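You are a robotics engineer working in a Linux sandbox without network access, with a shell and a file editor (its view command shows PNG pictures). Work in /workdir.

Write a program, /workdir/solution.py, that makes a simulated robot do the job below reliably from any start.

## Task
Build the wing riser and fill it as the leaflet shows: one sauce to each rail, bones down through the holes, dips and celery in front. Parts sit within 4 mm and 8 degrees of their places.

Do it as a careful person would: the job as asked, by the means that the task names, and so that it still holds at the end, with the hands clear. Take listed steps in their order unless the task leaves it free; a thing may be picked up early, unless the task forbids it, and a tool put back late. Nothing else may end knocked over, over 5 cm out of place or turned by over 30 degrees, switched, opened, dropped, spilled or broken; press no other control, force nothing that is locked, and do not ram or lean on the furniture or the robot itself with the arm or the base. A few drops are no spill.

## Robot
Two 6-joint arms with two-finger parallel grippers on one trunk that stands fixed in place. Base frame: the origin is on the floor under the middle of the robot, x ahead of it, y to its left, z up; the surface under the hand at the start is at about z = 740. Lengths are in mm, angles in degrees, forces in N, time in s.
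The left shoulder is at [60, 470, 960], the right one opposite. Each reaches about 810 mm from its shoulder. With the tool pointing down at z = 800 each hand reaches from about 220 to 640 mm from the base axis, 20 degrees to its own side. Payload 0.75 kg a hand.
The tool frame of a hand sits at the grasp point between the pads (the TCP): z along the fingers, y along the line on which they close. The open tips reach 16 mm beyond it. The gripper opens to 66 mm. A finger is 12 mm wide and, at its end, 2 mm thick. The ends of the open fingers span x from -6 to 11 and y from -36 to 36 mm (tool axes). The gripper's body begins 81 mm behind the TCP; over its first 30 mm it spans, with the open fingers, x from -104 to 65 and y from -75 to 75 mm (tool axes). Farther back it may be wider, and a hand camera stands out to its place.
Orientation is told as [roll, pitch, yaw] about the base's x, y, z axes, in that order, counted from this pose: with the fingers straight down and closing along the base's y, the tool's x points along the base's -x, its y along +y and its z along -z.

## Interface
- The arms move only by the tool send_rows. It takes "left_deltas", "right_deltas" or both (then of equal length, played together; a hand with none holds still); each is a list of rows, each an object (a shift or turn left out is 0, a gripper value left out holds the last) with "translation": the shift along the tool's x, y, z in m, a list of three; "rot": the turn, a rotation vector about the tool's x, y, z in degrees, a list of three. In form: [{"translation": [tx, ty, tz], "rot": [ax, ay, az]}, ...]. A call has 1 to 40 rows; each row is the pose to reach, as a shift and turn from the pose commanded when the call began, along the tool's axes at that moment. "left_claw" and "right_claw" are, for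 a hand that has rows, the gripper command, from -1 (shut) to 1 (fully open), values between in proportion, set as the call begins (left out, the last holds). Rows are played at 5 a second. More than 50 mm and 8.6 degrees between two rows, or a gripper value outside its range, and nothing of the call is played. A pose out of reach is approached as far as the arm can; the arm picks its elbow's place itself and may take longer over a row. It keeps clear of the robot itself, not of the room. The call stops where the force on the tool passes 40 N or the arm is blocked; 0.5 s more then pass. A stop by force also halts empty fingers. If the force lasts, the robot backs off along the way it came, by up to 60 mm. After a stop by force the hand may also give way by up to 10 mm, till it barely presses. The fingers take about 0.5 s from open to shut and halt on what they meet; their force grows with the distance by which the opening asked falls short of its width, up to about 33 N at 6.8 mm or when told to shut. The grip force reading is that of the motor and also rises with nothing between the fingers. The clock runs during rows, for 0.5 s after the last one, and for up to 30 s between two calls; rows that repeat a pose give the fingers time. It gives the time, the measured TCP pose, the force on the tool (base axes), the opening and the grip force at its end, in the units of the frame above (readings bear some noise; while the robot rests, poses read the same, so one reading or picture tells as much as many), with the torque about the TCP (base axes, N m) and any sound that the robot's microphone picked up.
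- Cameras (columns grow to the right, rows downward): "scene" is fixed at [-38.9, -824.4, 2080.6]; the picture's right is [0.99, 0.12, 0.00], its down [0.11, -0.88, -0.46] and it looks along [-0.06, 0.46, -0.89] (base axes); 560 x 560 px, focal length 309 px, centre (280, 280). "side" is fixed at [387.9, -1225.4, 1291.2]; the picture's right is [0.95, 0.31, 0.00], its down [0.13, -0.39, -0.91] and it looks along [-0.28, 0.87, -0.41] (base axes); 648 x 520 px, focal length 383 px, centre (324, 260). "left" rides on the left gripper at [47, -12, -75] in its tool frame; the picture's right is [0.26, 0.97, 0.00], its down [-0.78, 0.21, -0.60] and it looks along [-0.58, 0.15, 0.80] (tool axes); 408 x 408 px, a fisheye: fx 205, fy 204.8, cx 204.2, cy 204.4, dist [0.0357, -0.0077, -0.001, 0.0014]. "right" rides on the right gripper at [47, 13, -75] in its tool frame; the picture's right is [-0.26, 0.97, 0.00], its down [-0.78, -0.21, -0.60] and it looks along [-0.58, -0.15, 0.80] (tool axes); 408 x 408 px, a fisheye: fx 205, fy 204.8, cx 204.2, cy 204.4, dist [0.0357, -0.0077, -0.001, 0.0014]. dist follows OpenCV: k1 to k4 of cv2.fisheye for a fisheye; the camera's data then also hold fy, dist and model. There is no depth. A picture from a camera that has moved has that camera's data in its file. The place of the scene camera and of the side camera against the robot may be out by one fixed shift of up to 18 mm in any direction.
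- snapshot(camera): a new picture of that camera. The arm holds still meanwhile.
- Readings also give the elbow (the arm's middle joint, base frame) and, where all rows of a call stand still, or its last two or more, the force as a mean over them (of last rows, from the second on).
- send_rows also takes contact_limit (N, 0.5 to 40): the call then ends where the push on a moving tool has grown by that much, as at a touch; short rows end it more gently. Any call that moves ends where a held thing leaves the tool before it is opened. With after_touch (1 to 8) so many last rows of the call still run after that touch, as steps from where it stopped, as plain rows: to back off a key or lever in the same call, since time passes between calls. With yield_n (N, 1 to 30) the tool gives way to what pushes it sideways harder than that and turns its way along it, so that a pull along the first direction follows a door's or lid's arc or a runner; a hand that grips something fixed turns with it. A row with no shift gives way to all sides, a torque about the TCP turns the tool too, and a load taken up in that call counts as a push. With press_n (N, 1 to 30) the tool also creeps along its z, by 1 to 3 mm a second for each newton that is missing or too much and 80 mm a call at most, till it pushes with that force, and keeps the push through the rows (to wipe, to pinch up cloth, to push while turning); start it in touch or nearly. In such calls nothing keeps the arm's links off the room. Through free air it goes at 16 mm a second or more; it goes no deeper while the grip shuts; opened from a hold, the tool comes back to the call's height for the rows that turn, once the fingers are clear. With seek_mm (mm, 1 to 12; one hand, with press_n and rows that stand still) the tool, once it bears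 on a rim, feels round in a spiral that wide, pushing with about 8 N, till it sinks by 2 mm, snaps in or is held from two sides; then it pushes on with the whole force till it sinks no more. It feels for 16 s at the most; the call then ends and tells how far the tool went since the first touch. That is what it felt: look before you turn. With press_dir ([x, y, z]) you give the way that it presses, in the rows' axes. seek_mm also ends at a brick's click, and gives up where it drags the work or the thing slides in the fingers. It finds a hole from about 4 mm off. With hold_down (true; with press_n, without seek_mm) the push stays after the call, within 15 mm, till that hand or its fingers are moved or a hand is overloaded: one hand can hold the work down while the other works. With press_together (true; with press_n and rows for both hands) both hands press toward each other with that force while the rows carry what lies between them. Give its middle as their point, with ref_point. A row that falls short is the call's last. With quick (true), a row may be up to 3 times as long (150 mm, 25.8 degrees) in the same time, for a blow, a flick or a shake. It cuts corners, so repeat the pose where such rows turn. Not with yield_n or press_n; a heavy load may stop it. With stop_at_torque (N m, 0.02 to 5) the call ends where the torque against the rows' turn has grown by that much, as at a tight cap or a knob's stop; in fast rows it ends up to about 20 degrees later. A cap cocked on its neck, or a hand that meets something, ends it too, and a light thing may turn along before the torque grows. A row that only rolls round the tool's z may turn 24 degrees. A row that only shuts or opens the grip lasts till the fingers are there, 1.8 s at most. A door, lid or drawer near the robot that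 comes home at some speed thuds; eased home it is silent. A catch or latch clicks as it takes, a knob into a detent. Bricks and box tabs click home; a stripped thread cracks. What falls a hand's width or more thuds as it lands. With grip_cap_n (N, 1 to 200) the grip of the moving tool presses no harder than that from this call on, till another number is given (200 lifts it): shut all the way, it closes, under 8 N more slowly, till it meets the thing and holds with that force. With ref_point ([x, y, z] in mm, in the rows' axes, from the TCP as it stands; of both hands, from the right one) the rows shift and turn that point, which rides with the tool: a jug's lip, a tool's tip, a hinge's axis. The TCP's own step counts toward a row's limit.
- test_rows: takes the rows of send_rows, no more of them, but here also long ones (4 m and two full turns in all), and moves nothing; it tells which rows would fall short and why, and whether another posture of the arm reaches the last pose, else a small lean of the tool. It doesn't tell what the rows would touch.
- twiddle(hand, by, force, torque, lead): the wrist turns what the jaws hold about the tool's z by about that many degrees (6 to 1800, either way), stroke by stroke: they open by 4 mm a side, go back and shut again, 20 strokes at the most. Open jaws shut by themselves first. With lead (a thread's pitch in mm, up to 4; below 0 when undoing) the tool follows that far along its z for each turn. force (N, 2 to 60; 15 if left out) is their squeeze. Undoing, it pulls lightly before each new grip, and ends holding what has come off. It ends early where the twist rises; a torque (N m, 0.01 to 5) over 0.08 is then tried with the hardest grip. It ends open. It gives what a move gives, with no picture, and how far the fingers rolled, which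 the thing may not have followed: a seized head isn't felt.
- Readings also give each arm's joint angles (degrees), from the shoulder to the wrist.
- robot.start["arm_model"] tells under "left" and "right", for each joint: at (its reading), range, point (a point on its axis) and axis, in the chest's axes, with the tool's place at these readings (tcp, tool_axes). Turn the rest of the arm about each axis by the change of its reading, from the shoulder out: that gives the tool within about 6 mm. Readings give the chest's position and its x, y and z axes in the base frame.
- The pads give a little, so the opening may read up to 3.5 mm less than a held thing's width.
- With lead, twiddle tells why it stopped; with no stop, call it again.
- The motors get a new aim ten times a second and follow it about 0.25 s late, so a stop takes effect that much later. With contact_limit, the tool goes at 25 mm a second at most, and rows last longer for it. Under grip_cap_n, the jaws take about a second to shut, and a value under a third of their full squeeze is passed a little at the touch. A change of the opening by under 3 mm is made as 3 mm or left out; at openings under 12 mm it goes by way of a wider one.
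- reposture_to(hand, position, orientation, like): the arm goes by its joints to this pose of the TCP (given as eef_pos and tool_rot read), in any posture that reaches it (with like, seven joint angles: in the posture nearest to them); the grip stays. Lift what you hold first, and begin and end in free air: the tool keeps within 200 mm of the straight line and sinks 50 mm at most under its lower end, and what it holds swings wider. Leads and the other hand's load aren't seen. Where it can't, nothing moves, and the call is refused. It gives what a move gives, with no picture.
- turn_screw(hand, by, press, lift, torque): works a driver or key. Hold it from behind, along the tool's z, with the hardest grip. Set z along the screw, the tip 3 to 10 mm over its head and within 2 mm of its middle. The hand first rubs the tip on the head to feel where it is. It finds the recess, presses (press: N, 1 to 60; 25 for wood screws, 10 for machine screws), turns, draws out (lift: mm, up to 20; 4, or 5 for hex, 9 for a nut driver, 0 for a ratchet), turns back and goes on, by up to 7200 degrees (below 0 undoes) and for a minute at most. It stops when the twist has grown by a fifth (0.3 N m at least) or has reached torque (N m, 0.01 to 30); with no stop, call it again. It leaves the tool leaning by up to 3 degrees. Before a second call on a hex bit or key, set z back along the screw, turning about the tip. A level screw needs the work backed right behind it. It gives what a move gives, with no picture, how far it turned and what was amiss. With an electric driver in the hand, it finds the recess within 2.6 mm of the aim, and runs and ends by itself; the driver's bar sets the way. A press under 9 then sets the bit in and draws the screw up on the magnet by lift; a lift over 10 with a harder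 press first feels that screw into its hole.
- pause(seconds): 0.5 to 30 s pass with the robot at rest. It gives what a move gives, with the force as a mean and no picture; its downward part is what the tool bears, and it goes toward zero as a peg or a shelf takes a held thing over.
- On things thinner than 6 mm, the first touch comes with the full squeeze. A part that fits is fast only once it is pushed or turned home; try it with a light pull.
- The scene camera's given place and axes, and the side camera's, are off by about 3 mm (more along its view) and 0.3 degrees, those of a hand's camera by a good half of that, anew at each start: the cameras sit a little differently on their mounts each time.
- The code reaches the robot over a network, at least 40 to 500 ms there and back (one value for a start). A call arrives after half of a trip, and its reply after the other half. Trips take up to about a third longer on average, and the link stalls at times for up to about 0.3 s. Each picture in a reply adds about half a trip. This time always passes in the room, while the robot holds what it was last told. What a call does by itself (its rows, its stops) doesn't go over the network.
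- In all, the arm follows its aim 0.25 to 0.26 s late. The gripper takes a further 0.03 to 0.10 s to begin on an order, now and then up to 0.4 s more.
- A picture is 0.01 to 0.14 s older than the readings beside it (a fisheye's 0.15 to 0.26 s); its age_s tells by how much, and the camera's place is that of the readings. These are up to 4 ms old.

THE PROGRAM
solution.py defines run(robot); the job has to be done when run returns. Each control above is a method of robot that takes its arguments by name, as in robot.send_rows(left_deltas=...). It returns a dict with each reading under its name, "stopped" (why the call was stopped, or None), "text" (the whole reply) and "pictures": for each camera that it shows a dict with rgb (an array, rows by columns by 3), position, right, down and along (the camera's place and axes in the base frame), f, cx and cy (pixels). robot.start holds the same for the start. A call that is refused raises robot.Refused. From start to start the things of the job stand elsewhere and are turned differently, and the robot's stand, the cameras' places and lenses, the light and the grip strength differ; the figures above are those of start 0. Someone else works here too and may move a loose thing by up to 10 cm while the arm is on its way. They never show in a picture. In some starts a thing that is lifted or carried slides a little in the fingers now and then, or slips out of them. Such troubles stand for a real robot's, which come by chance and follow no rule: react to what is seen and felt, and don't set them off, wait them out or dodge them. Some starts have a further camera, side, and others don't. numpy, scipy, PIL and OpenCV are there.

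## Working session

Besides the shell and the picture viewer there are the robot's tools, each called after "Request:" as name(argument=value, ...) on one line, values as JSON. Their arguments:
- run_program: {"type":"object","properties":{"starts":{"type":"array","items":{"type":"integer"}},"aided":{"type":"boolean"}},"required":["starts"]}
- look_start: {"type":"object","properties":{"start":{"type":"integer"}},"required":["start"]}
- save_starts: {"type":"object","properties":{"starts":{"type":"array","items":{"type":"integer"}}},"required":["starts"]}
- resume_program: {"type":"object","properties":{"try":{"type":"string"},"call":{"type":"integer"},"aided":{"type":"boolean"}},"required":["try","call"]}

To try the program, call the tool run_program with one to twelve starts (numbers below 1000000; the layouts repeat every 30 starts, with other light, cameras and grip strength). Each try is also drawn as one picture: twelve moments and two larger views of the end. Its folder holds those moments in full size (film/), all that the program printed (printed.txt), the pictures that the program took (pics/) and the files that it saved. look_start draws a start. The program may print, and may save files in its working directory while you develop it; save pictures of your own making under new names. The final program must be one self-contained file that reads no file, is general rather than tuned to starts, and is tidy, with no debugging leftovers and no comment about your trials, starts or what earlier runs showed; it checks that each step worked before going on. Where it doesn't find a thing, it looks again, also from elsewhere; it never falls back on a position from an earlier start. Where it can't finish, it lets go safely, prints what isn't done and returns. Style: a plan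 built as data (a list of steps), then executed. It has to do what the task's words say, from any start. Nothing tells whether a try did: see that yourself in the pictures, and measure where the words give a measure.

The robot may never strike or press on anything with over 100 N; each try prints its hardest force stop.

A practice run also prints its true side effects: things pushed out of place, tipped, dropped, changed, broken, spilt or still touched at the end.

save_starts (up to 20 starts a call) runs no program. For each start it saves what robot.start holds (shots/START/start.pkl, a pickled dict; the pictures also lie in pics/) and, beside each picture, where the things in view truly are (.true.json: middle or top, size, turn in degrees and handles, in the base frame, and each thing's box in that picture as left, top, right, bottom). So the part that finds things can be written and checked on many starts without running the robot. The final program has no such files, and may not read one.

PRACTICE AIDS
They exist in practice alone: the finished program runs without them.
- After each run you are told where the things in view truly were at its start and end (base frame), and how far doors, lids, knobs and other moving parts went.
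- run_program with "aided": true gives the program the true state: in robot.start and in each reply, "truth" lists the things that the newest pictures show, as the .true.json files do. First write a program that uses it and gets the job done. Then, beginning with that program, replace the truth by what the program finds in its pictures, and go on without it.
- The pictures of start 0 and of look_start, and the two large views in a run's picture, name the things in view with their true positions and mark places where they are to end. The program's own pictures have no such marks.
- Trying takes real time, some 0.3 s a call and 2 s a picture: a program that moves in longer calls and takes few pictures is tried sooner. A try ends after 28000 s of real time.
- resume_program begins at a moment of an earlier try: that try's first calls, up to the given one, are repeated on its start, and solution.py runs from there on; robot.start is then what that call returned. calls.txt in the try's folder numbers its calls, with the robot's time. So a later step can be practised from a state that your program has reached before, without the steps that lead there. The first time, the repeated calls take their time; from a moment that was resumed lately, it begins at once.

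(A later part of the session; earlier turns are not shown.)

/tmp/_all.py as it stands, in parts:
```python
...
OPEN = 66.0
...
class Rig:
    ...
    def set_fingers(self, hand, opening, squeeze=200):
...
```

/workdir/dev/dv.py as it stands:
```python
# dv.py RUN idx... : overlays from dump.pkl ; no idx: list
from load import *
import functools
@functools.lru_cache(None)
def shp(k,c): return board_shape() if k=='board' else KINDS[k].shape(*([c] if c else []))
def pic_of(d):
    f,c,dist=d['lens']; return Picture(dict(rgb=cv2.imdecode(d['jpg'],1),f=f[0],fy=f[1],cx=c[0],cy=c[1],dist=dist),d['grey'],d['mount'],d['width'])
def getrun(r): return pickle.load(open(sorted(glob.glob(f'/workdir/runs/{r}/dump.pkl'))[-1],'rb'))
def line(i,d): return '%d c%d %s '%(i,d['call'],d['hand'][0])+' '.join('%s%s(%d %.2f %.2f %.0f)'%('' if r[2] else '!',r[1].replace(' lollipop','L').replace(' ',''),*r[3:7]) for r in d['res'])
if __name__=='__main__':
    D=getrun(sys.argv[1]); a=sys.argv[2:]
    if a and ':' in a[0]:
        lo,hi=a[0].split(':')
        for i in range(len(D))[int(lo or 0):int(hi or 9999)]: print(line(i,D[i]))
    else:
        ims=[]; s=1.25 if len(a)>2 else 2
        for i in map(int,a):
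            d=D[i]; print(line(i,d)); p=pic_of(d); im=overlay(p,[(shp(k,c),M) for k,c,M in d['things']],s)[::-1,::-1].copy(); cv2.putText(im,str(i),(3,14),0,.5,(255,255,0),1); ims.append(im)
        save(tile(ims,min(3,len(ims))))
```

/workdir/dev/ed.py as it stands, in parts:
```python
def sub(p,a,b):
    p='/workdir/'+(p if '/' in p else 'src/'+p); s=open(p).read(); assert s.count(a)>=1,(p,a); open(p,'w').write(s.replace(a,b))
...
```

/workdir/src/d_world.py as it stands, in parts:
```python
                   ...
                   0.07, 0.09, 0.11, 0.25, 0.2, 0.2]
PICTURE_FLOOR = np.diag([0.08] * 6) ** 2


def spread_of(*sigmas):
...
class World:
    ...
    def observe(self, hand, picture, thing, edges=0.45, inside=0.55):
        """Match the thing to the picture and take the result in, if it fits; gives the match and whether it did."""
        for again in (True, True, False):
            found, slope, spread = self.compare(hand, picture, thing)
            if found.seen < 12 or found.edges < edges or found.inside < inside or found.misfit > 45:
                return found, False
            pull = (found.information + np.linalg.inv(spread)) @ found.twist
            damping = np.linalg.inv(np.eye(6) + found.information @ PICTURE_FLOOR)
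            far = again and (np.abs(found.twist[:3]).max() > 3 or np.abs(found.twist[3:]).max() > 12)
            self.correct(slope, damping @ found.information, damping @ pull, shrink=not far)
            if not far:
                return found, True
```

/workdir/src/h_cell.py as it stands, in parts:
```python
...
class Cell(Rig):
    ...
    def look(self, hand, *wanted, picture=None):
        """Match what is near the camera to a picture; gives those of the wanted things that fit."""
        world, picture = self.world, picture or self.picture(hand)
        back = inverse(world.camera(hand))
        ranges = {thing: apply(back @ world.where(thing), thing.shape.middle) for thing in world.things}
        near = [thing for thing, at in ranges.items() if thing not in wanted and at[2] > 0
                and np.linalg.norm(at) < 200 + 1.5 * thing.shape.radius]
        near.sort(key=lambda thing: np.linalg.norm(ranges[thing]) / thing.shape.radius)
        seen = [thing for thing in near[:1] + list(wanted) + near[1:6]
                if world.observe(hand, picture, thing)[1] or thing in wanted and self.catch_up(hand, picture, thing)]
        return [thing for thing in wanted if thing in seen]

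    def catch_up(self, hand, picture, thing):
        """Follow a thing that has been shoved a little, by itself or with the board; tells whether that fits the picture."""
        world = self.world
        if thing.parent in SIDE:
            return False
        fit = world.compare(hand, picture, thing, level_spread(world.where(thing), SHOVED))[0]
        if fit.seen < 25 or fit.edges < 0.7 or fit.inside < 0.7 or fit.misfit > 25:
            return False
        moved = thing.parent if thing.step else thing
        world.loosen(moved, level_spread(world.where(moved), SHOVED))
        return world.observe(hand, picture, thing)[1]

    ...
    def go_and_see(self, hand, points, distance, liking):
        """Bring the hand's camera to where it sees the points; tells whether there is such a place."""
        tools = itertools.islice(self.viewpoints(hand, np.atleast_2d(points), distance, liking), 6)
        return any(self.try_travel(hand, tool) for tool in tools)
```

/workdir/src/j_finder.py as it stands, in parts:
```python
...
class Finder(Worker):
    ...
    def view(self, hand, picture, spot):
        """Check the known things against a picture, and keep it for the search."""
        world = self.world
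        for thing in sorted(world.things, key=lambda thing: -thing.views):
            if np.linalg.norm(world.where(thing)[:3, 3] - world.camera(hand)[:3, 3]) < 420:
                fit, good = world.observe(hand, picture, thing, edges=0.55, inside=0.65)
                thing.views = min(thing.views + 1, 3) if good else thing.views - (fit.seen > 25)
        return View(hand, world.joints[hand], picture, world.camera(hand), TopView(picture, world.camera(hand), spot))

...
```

View /tmp/v.png

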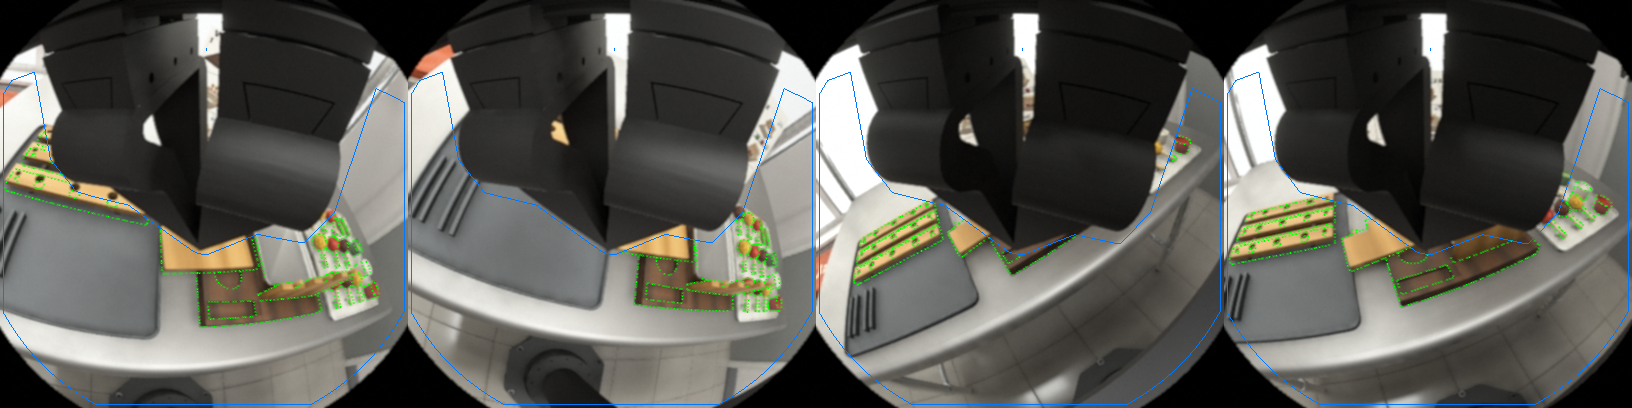

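```bash
cd /workdir/dev; python3 dv.py 019_start34 62 71 | cut -c1-200
```

```text
62 c168 l rail(138 0.95 1.00 13) !side(104 0.98 1.00 55) rail(74 0.95 1.00 4) !rail(86 0.95 1.00 46)
71 c206 l rail(112 0.96 1.00 4) side(111 0.99 1.00 8) rail(52 0.85 1.00 9) rail(94 0.87 0.99 36)
```

View /tmp/v.png

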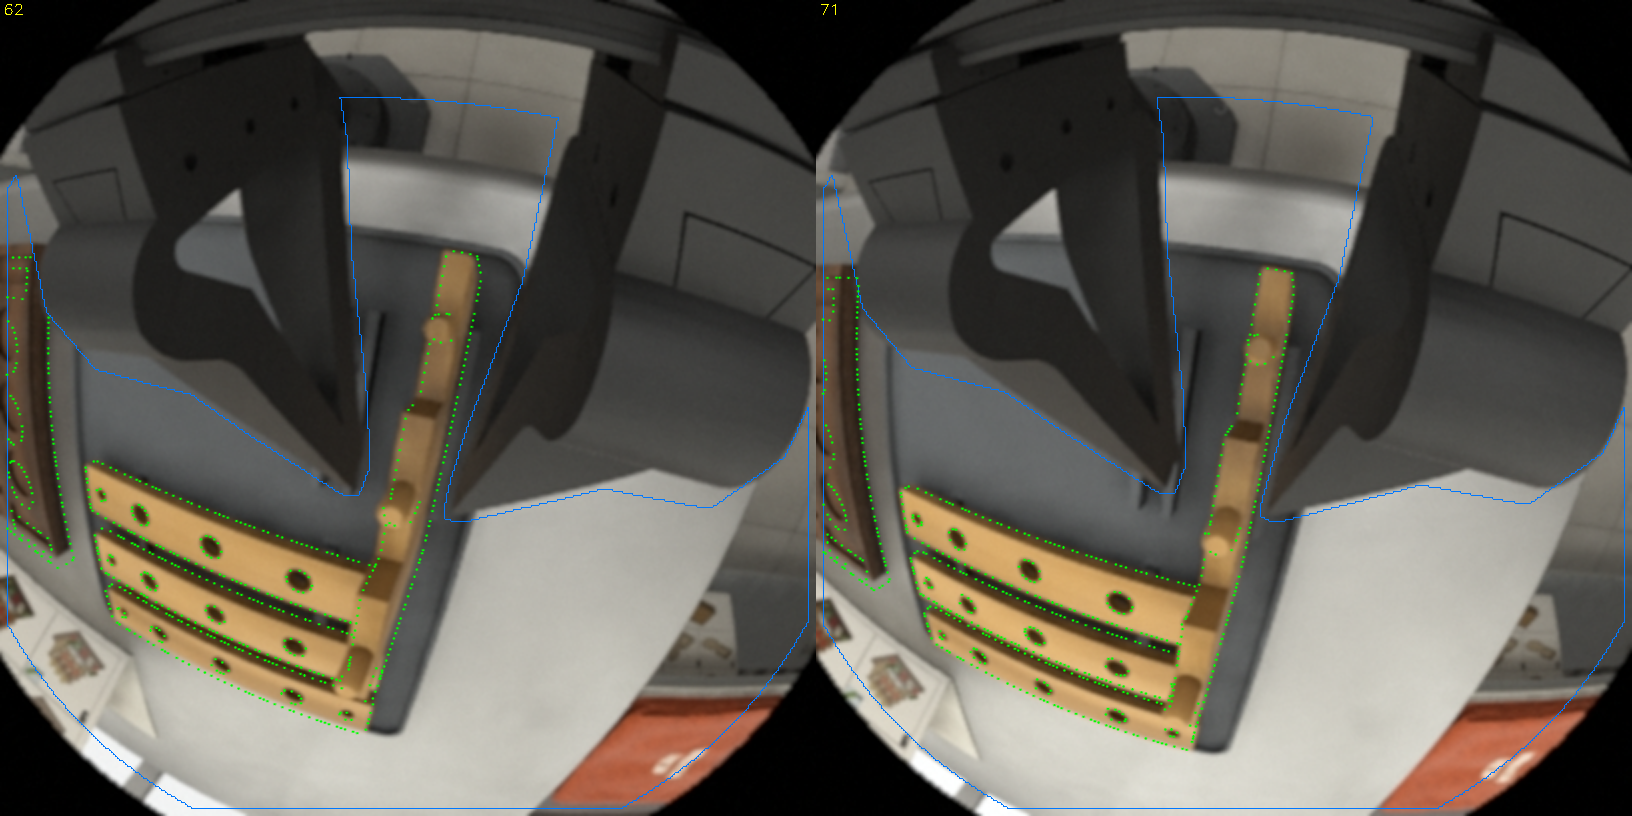

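```bash
cd /workdir/dev; python3 - <<'E'
from dv import *
import collections
R=collections.defaultdict(list)
for run in ('019_start30','019_start48','016_start45','019_start42'):
    for d in getrun(run)[18:]:
        for r in d['res']:
            if r[3]>=25 and r[4]>.6 and r[5]>.6: R[r[1].split()[-1]].append(r[6])
for k,v in R.items(): print(k,len(v),np.percentile(v,[50,90,97,99]),(np.array(v)>25).mean())
E
```

```text
rail 1299 [ 0.63  4.6  12.05 23.65] 0.006928406466512702
pan 324 [0.58 3.22 7.41 9.2 ] 0.0
board 527 [0.7  3.03 5.65 8.38] 0.0
lollipop 1086 [0.4  2.13 3.87 6.92] 0.0
side 305 [ 1.36  6.61 17.18 25.58] 0.01639344262295082
cup 291 [ 0.61  2.76  4.35 26.52] 0.010309278350515464
celery 132 [0.54 1.52 2.97 4.2 ] 0.0
```

```bash
cd /workdir/dev; python3 - <<'E'
from ed import *
sub('d_world.py','found.misfit > 45:','found.misfit > MISFIT:')
sub('d_world.py','PICTURE_FLOOR = np.diag([0.08] * 6) ** 2\n','PICTURE_FLOOR = np.diag([0.08] * 6) ** 2\nMISFIT = 27\n')
sub('h_cell.py','''        seen = [thing for thing in near[:1] + list(wanted) + near[1:6]
                if world.observe(hand, picture, thing)[1] or thing in wanted and self.catch_up(hand, picture, thing)]
        return [thing for thing in wanted if thing in seen]
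''','''        seen = []
        for thing in near[:1] + list(wanted) + near[1:6]:
            fit, good = world.observe(hand, picture, thing)
            if good or (thing in wanted or fit.misfit > MISFIT) and self.catch_up(hand, picture, thing):
                seen.append(thing)
        return [thing for thing in wanted if thing in seen]
''')
sub('h_cell.py','fit.misfit > 25:','fit.misfit > MISFIT:')
sub('h_cell.py','''        tools = itertools.islice(self.viewpoints''','''        if self.world.widths[hand] < OPEN - 8:
            self.set_fingers(hand, OPEN)
        tools = itertools.islice(self.viewpoints''')
sub('j_finder.py','''                fit, good = world.observe(hand, picture, thing, edges=0.55, inside=0.65)
''','''                fit, good = world.observe(hand, picture, thing, edges=0.55, inside=0.65)
                good = good or self.catch_up(hand, picture, thing)
''')
open('only.py','w').write('''
_build_plan=build_plan
def build_plan(board): return [s for s in _build_plan(board) if s.kind in ('cup','celery')]
''')
E
./mk.sh dbg.py only.py
```

```text
(no output)
```

Request:
run_program(starts=[0,4,18,15,11,3])

```text
start 0: the program ran to its end; ended at 143 s after 123 calls; force stops 0; side effects: none; picture: runs/020_start0/film.png
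truly, at the start (base frame, mm): wing riser board middle [499.0, 7.0, 752.0], turned -93.0 degrees; drip pan middle [415.0, 268.0, 752.0], turned -90.0 degrees; stepped side middle [419.0, 427.0, 802.0], turned -90.0 degrees; stepped side middle [419.0, 383.0, 802.0], turned -90.0 degrees; wing rail middle [520.0, 315.0, 757.0], turned -90.0 degrees; buffalo chicken lollipop middle [501.0, -248.0, 760.0], turned -92.0 degrees; buffalo chicken lollipop middle [599.0, -312.0, 760.0], turned -92.0 degrees; buffalo chicken lollipop middle [404.0, -184.0, 760.0], turned -92.0 degrees; wing rail middle [576.0, 315.0, 757.0], turned -90.0 degrees; barbecue chicken lollipop middle [603.0, -192.0, 760.0], turned -92.0 degrees; barbecue chicken lollipop middle [401.0, -244.0, 760.0], turned -92.0 degrees; barbecue chicken lollipop middle [499.0, -308.0, 760.0], turned -92.0 degrees; wing rail middle [632.0, 315.0, 757.0], turned -90.0 degrees; lemon chicken lollipop middle [399.0, -304.0, 760.0], turned -92.0 degrees; lemon chicken lollipop middle [503.0, -188.0, 760.0], turned -92.0 degrees; lemon chicken lollipop middle [601.0, -251.0, 760.0], turned -92.0 degrees
truly, at the end (base frame, mm): wing riser board middle [499.0, 7.0, 752.0], turned -93.0 degrees; drip pan middle [415.0, 268.0, 752.0], turned -90.0 degrees; stepped side middle [419.0, 427.0, 802.0], turned -90.0 degrees; stepped side middle [419.0, 383.0, 802.0], turned -90.0 degrees; wing rail middle [520.0, 315.0, 757.0], turned -90.0 degrees; buffalo chicken lollipop middle [501.0, -248.0, 760.0], turned -92.0 degrees; buffalo chicken lollipop middle [599.0, -312.0, 760.0], turned -92.0 degrees; buffalo chicken lollipop middle [404.0, -185.0, 760.0], turned -92.0 degrees; wing rail middle [576.0, 315.0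, 757.0], turned -90.0 degrees; barbecue chicken lollipop middle [603.0, -192.0, 760.0], turned -92.0 degrees; barbecue chicken lollipop middle [401.0, -244.0, 760.0], turned -92.0 degrees; barbecue chicken lollipop middle [499.0, -308.0, 760.0], turned -92.0 degrees; wing rail middle [632.0, 315.0, 757.0], turned -90.0 degrees; lemon chicken lollipop middle [399.0, -304.0, 760.0], turned -92.0 degrees; lemon chicken lollipop middle [503.0, -188.0, 760.0], turned -92.0 degrees; lemon chicken lollipop middle [601.0, -251.0, 760.0], turned -92.0 degrees
Stopped: no clear way for the right hand.
Not done: pale cup, red cup, green cup, celery, celery.
c123 p37 t143 cpu23 ['15:no clear way for the right hand', '15:no clear way for the right hand', '15:no clear way for the right hand', '15:no clear way for the right hand', '15:no clear way for the right hand', '15:no clear way for the right hand', '15:no clear way for the right hand']

start 4: the program ran to its end; ended at 407 s after 302 calls; force stops 0; side effects: none; picture: runs/020_start4/film.png
truly, at the start (base frame, mm): wing riser board middle [502.0, 3.0, 752.0], turned -179.0 degrees; drip pan middle [415.0, 268.0, 752.0], turned -90.0 degrees; stepped side middle [419.0, 427.0, 802.0], turned -90.0 degrees; stepped side middle [419.0, 383.0, 802.0], turned -90.0 degrees; wing rail middle [520.0, 315.0, 757.0], turned -90.0 degrees; buffalo chicken lollipop middle [506.0, -249.0, 760.0], turned -90.0 degrees; buffalo chicken lollipop middle [606.0, -308.0, 760.0], turned -90.0 degrees; buffalo chicken lollipop middle [405.0, -190.0, 760.0], turned -90.0 degrees; wing rail middle [576.0, 315.0, 757.0], turned -90.0 degrees; barbecue chicken lollipop middle [605.0, -188.0, 760.0], turned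 -90.0 degrees; barbecue chicken lollipop middle [406.0, -249.0, 760.0], turned -90.0 degrees; barbecue chicken lollipop middle [506.0, -308.0, 760.0], turned -90.0 degrees; wing rail middle [632.0, 315.0, 757.0], turned -90.0 degrees; lemon chicken lollipop middle [406.0, -309.0, 760.0], turned -90.0 degrees; lemon chicken lollipop middle [505.0, -188.0, 760.0], turned -90.0 degrees; lemon chicken lollipop middle [606.0, -248.0, 760.0], turned -90.0 degrees
truly, at the end (base frame, mm): wing riser board middle [502.0, 3.0, 752.0], turned -179.0 degrees; drip pan middle [415.0, 268.0, 752.0], turned -90.0 degrees; stepped side middle [419.0, 427.0, 802.0], turned -90.0 degrees; stepped side middle [419.0, 383.0, 802.0], turned -90.0 degrees; wing rail middle [520.0, 315.0, 757.0], turned -90.0 degrees; buffalo chicken lollipop middle [506.0, -249.0, 760.0], turned -90.0 degrees; buffalo chicken lollipop middle [606.0, -308.0, 760.0], turned -90.0 degrees; buffalo chicken lollipop middle [405.0, -190.0, 760.0], turned -90.0 degrees; wing rail middle [576.0, 315.0, 757.0], turned -90.0 degrees; barbecue chicken lollipop middle [605.0, -188.0, 760.0], turned -90.0 degrees; barbecue chicken lollipop middle [406.0, -249.0, 760.0], turned -90.0 degrees; barbecue chicken lollipop middle [506.0, -308.0, 760.0], turned -90.0 degrees; wing rail middle [632.0, 315.0, 757.0], turned -90.0 degrees; lemon chicken lollipop middle [406.0, -309.0, 760.0], turned -90.0 degrees; lemon chicken lollipop middle [505.0, -188.0, 760.0], turned -90.0 degrees; lemon chicken lollipop middle [606.0, -248.0, 760.0], turned -90.0 degrees
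Stopped: no hand can bring the celery to its place.
Not done: celery, celery.
c302 p134 t407 cpu168 ['18:no hand can bring the celery to its place', '18:no hand can bring the celery to its place', '18:no hand can bring the celery to its place', '18:no hand can bring the celery to its place', '18:no hand can bring the celery to its place', '18:no hand can bring the celery to its place', '18:no hand can bring the celery to its place']

start 18: the program ran to its end; ended at 295 s after 219 calls; force stops 0; side effects: none; picture: runs/020_start18/film.png
truly, at the start (base frame, mm): wing riser board middle [493.0, -43.0, 752.0], turned -91.0 degrees; drip pan middle [415.0, 218.0, 752.0], turned -90.0 degrees; stepped side middle [419.0, 377.0, 802.0], turned -90.0 degrees; stepped side middle [419.0, 333.0, 802.0], turned -90.0 degrees; wing rail middle [520.0, 265.0, 757.0], turned -90.0 degrees; buffalo chicken lollipop middle [500.0, -304.0, 760.0], turned -88.0 degrees; buffalo chicken lollipop middle [602.0, -362.0, 760.0], turned -88.0 degrees; buffalo chicken lollipop middle [399.0, -247.0, 760.0], turned -88.0 degrees; wing rail middle [576.0, 265.0, 757.0], turned -90.0 degrees; barbecue chicken lollipop middle [599.0, -242.0, 760.0], turned -88.0 degrees; barbecue chicken lollipop middle [400.0, -307.0, 760.0], turned -88.0 degrees; barbecue chicken lollipop middle [502.0, -364.0, 760.0], turned -88.0 degrees; wing rail middle [632.0, 265.0, 757.0], turned -90.0 degrees; lemon chicken lollipop middle [402.0, -367.0, 760.0], turned -88.0 degrees; lemon chicken lollipop middle [499.0, -244.0, 760.0], turned -88.0 degrees; lemon chicken lollipop middle [600.0, -301.0, 760.0], turned -88.0 degrees
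truly, at the end (base frame, mm): wing riser board middle [493.0, -43.0, 752.0], turned -91.0 degrees; drip pan middle [415.0, 218.0, 752.0], turned -90.0 degrees; stepped side middle [419.0, 377.0, 802.0], turned -90.0 degrees; stepped side middle [419.0, 333.0, 802.0], turned -90.0 degrees; wing rail middle [520.0, 265.0, 757.0], turned -90.0 degrees; buffalo chicken lollipop middle [500.0, -305.0, 760.0], turned -89.0 degrees; buffalo chicken lollipop middle [602.0, -362.0, 760.0], turned -89.0 degrees; buffalo chicken lollipop middle [399.0, -247.0, 760.0], turned -89.0 degrees; wing rail middle [576.0, 265.0, 757.0], turned -90.0 degrees; barbecue chicken lollipop middle [599.0, -242.0, 760.0], turned -89.0 degrees; barbecue chicken lollipop middle [400.0, -307.0, 760.0], turned -88.0 degrees; barbecue chicken lollipop middle [502.0, -364.0, 760.0], turned -88.0 degrees; wing rail middle [632.0, 265.0, 757.0], turned -90.0 degrees; lemon chicken lollipop middle [402.0, -367.0, 760.0], turned -88.0 degrees; lemon chicken lollipop middle [499.0, -244.0, 760.0], turned -88.0 degrees; lemon chicken lollipop middle [600.0, -301.0, 760.0], turned -88.0 degrees
Stopped: no clear way for the left hand.
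Not done: pale cup, red cup, green cup, celery, celery.
c219 p68 t295 cpu33 ["15:the pale cup doesn't sit in its place", '15:no clear way for the left hand', '15:no clear way for the left hand', '15:no clear way for the left hand', '15:no clear way for the left hand', '15:no clear way for the left hand', '15:no clear way for the left hand']

start 15: the program ran to its end; ended at 644 s after 435 calls; force stops 0; side effects: none; picture: runs/020_start15/film.png
truly, at the start (base frame, mm): wing riser board middle [522.0, 117.0, 752.0], turned -89.0 degrees; drip pan middle [472.0, 367.0, 752.0], turned -89.0 degrees; stepped side middle [474.0, 526.0, 802.0], turned -89.0 degrees; stepped side middle [475.0, 482.0, 802.0], turned -89.0 degrees; wing rail middle [577.0, 415.0, 757.0], turned -89.0 degrees; buffalo chicken lollipop middle [557.0, -141.0, 760.0], turned -89.0 degrees; buffalo chicken lollipop middle [658.0, -199.0, 760.0], turned -89.0 degrees; buffalo chicken lollipop middle [456.0, -83.0, 760.0], turned -89.0 degrees; wing rail middle [632.0, 416.0, 757.0], turned -89.0 degrees; barbecue chicken lollipop middle [656.0, -79.0, 760.0], turned -89.0 degrees; barbecue chicken lollipop middle [457.0, -143.0, 760.0], turned -89.0 degrees; barbecue chicken lollipop middle [558.0, -201.0, 760.0], turned -89.0 degrees; wing rail middle [688.0, 416.0, 757.0], turned -89.0 degrees; lemon chicken lollipop middle [458.0, -203.0, 760.0], turned -89.0 degrees; lemon chicken lollipop middle [556.0, -81.0, 760.0], turned -89.0 degrees; lemon chicken lollipop middle [657.0, -139.0, 760.0], turned -89.0 degrees
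truly, at the end (base frame, mm): wing riser board middle [523.0, 118.0, 752.0], turned -89.0 degrees; drip pan middle [472.0, 367.0, 752.0], turned -89.0 degrees; stepped side middle [474.0, 526.0, 802.0], turned -89.0 degrees; stepped side middle [475.0, 482.0, 802.0], turned -89.0 degrees; wing rail middle [577.0, 415.0, 757.0], turned -89.0 degrees; buffalo chicken lollipop middle [557.0, -141.0, 760.0], turned -89.0 degrees; buffalo chicken lollipop middle [658.0, -199.0, 760.0], turned -89.0 degrees; buffalo chicken lollipop middle [456.0, -83.0, 760.0], turned -89.0 degrees; wing rail middle [632.0, 416.0, 757.0], turned -89.0 degrees; barbecue chicken lollipop middle [656.0, -79.0, 760.0], turned -89.0 degrees; barbecue chicken lollipop middle [457.0, -143.0, 760.0], turned -89.0 degrees; barbecue chicken lollipop middle [558.0, -201.0, 760.0], turned -89.0 degrees; wing rail middle [688.0, 416.0, 757.0], turned -89.0 degrees; lemon chicken lollipop middle [458.0, -203.0, 760.0], turned -89.0 degrees; lemon chicken lollipop middle [556.0, -81.0, 760.0], turned -89.0 degrees; lemon chicken lollipop middle [657.0, -139.0, 760.0], turned -89.0 degrees
Stopped: no clear way for the right hand.
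Not done: green cup, celery, celery.
c435 p179 t643 cpu46 ["15:the pale cup doesn't go into its place", "15:the pale cup doesn't sit in its place", "16:the right hand can't reach [449. 125. 798.]", '16:the left arm was stopped: it fell short', '17:no clear way for the right hand', '17:no clear way for the right hand', '17:no clear way for the right hand', '17:no clear way for the right hand']

start 11: the program ran to its end; ended at 230 s after 194 calls; force stops 0; side effects: none; picture: runs/020_start11/film.png
truly, at the start (base frame, mm): wing riser board middle [448.0, 109.0, 752.0], turned -92.0 degrees; drip pan middle [365.0, 368.0, 752.0], turned -90.0 degrees; stepped side middle [369.0, 527.0, 802.0], turned -90.0 degrees; stepped side middle [369.0, 483.0, 802.0], turned -90.0 degrees; wing rail middle [470.0, 415.0, 757.0], turned -90.0 degrees; buffalo chicken lollipop middle [455.0, -158.0, 760.0], turned -89.0 degrees; buffalo chicken lollipop middle [556.0, -216.0, 760.0], turned -89.0 degrees; buffalo chicken lollipop middle [354.0, -101.0, 760.0], turned -89.0 degrees; wing rail middle [526.0, 415.0, 757.0], turned -90.0 degrees; barbecue chicken lollipop middle [553.0, -96.0, 760.0], turned -89.0 degrees; barbecue chicken lollipop middle [355.0, -161.0, 760.0], turned -89.0 degrees; barbecue chicken lollipop middle [456.0, -218.0, 760.0], turned -89.0 degrees; wing rail middle [582.0, 415.0, 757.0], turned -90.0 degrees; lemon chicken lollipop middle [356.0, -221.0, 760.0], turned -89.0 degrees; lemon chicken lollipop middle [453.0, -98.0, 760.0], turned -89.0 degrees; lemon chicken lollipop middle [555.0, -156.0, 760.0], turned -89.0 degrees
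truly, at the end (base frame, mm): wing riser board middle [448.0, 109.0, 752.0], turned -92.0 degrees; drip pan middle [365.0, 368.0, 752.0], turned -90.0 degrees; stepped side middle [369.0, 527.0, 802.0], turned -90.0 degrees; stepped side middle [369.0, 483.0, 802.0], turned -90.0 degrees; wing rail middle [470.0, 415.0, 757.0], turned -90.0 degrees; buffalo chicken lollipop middle [455.0, -159.0, 760.0], turned -89.0 degrees; buffalo chicken lollipop middle [556.0, -216.0, 760.0], turned -89.0 degrees; buffalo chicken lollipop middle [354.0, -101.0, 760.0], turned -89.0 degrees; wing rail middle [526.0, 415.0, 757.0], turned -90.0 degrees; barbecue chicken lollipop middle [553.0, -96.0, 760.0], turned -89.0 degrees; barbecue chicken lollipop middle [355.0, -161.0, 760.0], turned -89.0 degrees; barbecue chicken lollipop middle [456.0, -218.0, 760.0], turned -89.0 degrees; wing rail middle [582.0, 415.0, 757.0], turned -90.0 degrees; lemon chicken lollipop middle [356.0, -221.0, 760.0], turned -89.0 degrees; lemon chicken lollipop middle [453.0, -98.0, 760.0], turned -89.0 degrees; lemon chicken lollipop middle [555.0, -156.0, 760.0], turned -89.0 degrees
Stopped: no clear way for the right hand.
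Not done: pale cup, red cup, green cup, celery, celery.
c194 p56 t230 cpu32 ["15:the right hand can't reach [372. 170. 791.]", '15:no clear way for the right hand', '15:no clear way for the right hand', '15:no clear way for the right hand', '15:no clear way for the right hand', '15:no clear way for the right hand', '15:no clear way for the right hand']

start 3: the program ran to its end; ended at 388 s after 314 calls; force stops 0; side effects: none; picture: runs/020_start3/film.png
truly, at the start (base frame, mm): wing riser board middle [516.0, -4.0, 752.0], turned -90.0 degrees; drip pan middle [415.0, 268.0, 752.0], turned -90.0 degrees; stepped side middle [419.0, 427.0, 802.0], turned -90.0 degrees; stepped side middle [419.0, 383.0, 802.0], turned -90.0 degrees; wing rail middle [520.0, 315.0, 757.0], turned -90.0 degrees; buffalo chicken lollipop middle [505.0, -251.0, 760.0], turned -91.0 degrees; buffalo chicken lollipop middle [603.0, -313.0, 760.0], turned -91.0 degrees; buffalo chicken lollipop middle [406.0, -189.0, 760.0], turned -91.0 degrees; wing rail middle [576.0, 315.0, 757.0], turned -90.0 degrees; barbecue chicken lollipop middle [606.0, -193.0, 760.0], turned -91.0 degrees; barbecue chicken lollipop middle [404.0, -248.0, 760.0], turned -91.0 degrees; barbecue chicken lollipop middle [503.0, -311.0, 760.0], turned -91.0 degrees; wing rail middle [632.0, 315.0, 757.0], turned -90.0 degrees; lemon chicken lollipop middle [403.0, -308.0, 760.0], turned -91.0 degrees; lemon chicken lollipop middle [506.0, -191.0, 760.0], turned -91.0 degrees; lemon chicken lollipop middle [604.0, -253.0, 760.0], turned -91.0 degrees
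truly, at the end (base frame, mm): wing riser board middle [517.0, -4.0, 752.0], turned -90.0 degrees; drip pan middle [415.0, 268.0, 752.0], turned -90.0 degrees; stepped side middle [419.0, 427.0, 802.0], turned -90.0 degrees; stepped side middle [419.0, 383.0, 802.0], turned -90.0 degrees; wing rail middle [520.0, 315.0, 757.0], turned -90.0 degrees; buffalo chicken lollipop middle [505.0, -251.0, 760.0], turned -91.0 degrees; buffalo chicken lollipop middle [603.0, -313.0, 760.0], turned -91.0 degrees; buffalo chicken lollipop middle [406.0, -189.0, 760.0], turned -91.0 degrees; wing rail middle [576.0, 315.0, 757.0], turned -90.0 degrees; barbecue chicken lollipop middle [606.0, -193.0, 760.0], turned -91.0 degrees; barbecue chicken lollipop middle [404.0, -248.0, 760.0], turned -91.0 degrees; barbecue chicken lollipop middle [503.0, -311.0, 760.0], turned -91.0 degrees; wing rail middle [632.0, 315.0, 757.0], turned -90.0 degrees; lemon chicken lollipop middle [403.0, -308.0, 760.0], turned -91.0 degrees; lemon chicken lollipop middle [506.0, -191.0, 760.0], turned -91.0 degrees; lemon chicken lollipop middle [604.0, -253.0, 760.0], turned -91.0 degrees
The wing riser is built and filled.
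c314 p100 t388 cpu43 []
```

```bash
cd /workdir; wc -l src/* dev/*; ls runs | tail -20; cat dev/mk.sh; cat dev/only.py
```

```text
   156 src/a_geometry.py
   276 src/b_shapes.py
   221 src/c_vision.py
   211 src/d_world.py
    89 src/e_kinds.py
   247 src/f_planner.py
   161 src/g_rig.py
   132 src/h_cell.py
   192 src/i_worker.py
   287 src/j_finder.py
   275 src/k_job.py
    16 dev/NOTES.md
    21 dev/bm.py
     8 dev/bm0.py
    16 dev/bmv.py
     8 dev/cm.py
    33 dev/crops.py
    14 dev/cu.py
    95 dev/dbg.py
    19 dev/dv.py
     5 dev/ed.py
    29 dev/ev.py
    40 dev/ex1.py
    24 dev/ex10.py
    23 dev/ex2.py
    24 dev/ex3.py
    36 dev/ex4.py
    49 dev/ex5.py
    21 dev/ex6.py
    21 dev/ex7.py
    14 dev/ex8.py
    11 dev/ex9.py
    64 dev/exlib.py
    61 dev/fitb.py
    57 dev/fitc.py
    12 dev/fs.py
    27 dev/lay.py
    43 dev/load.py
    14 dev/m1.py
    12 dev/m2.py
    11 dev/m3.py
    23 dev/m4.py
    24 dev/m5.py
    13 dev/m6.py
     3 dev/mk.sh
    19 dev/ms.py
     3 dev/only.py
    16 dev/sheet.py
    22 dev/st1.py
    16 dev/st2.py
    11 dev/t1.py
    21 dev/t10.py
    14 dev/t11.py
    26 dev/t12.py
    18 dev/t13.py
     6 dev/t14.py
    12 dev/t15.py
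    14 dev/t16.py
    28 dev/t17.py
    17 dev/t2.py
    21 dev/t3.py
    31 dev/t4.py
    35 dev/t5.py
    14 dev/t6.py
    14 dev/t7.py
    10 dev/t8.py
    22 dev/t9.py
    12 dev/top.py
    37 dev/v0.py
  3577 total
015_start18
015_start28
015_start4
016_start30
016_start42
016_start44
016_start45
017_start30
017_start42
018_start34
019_start30
019_start34
019_start42
019_start48
020_start0
020_start11
020_start15
020_start18
020_start3
020_start4
#!/bin/bash
# mk.sh [experiment.py ...] : solution.py = src + experiment
cd /workdir; cat src/[a-z]_*.py > solution.py; for f in "$@"; do cat dev/$f >> solution.py; done; python3 -m py_compile solution.py && rm -rf __pycache__

_build_plan=build_plan
def build_plan(board): return [s for s in _build_plan(board) if s.kind in ('cup','celery')]
```

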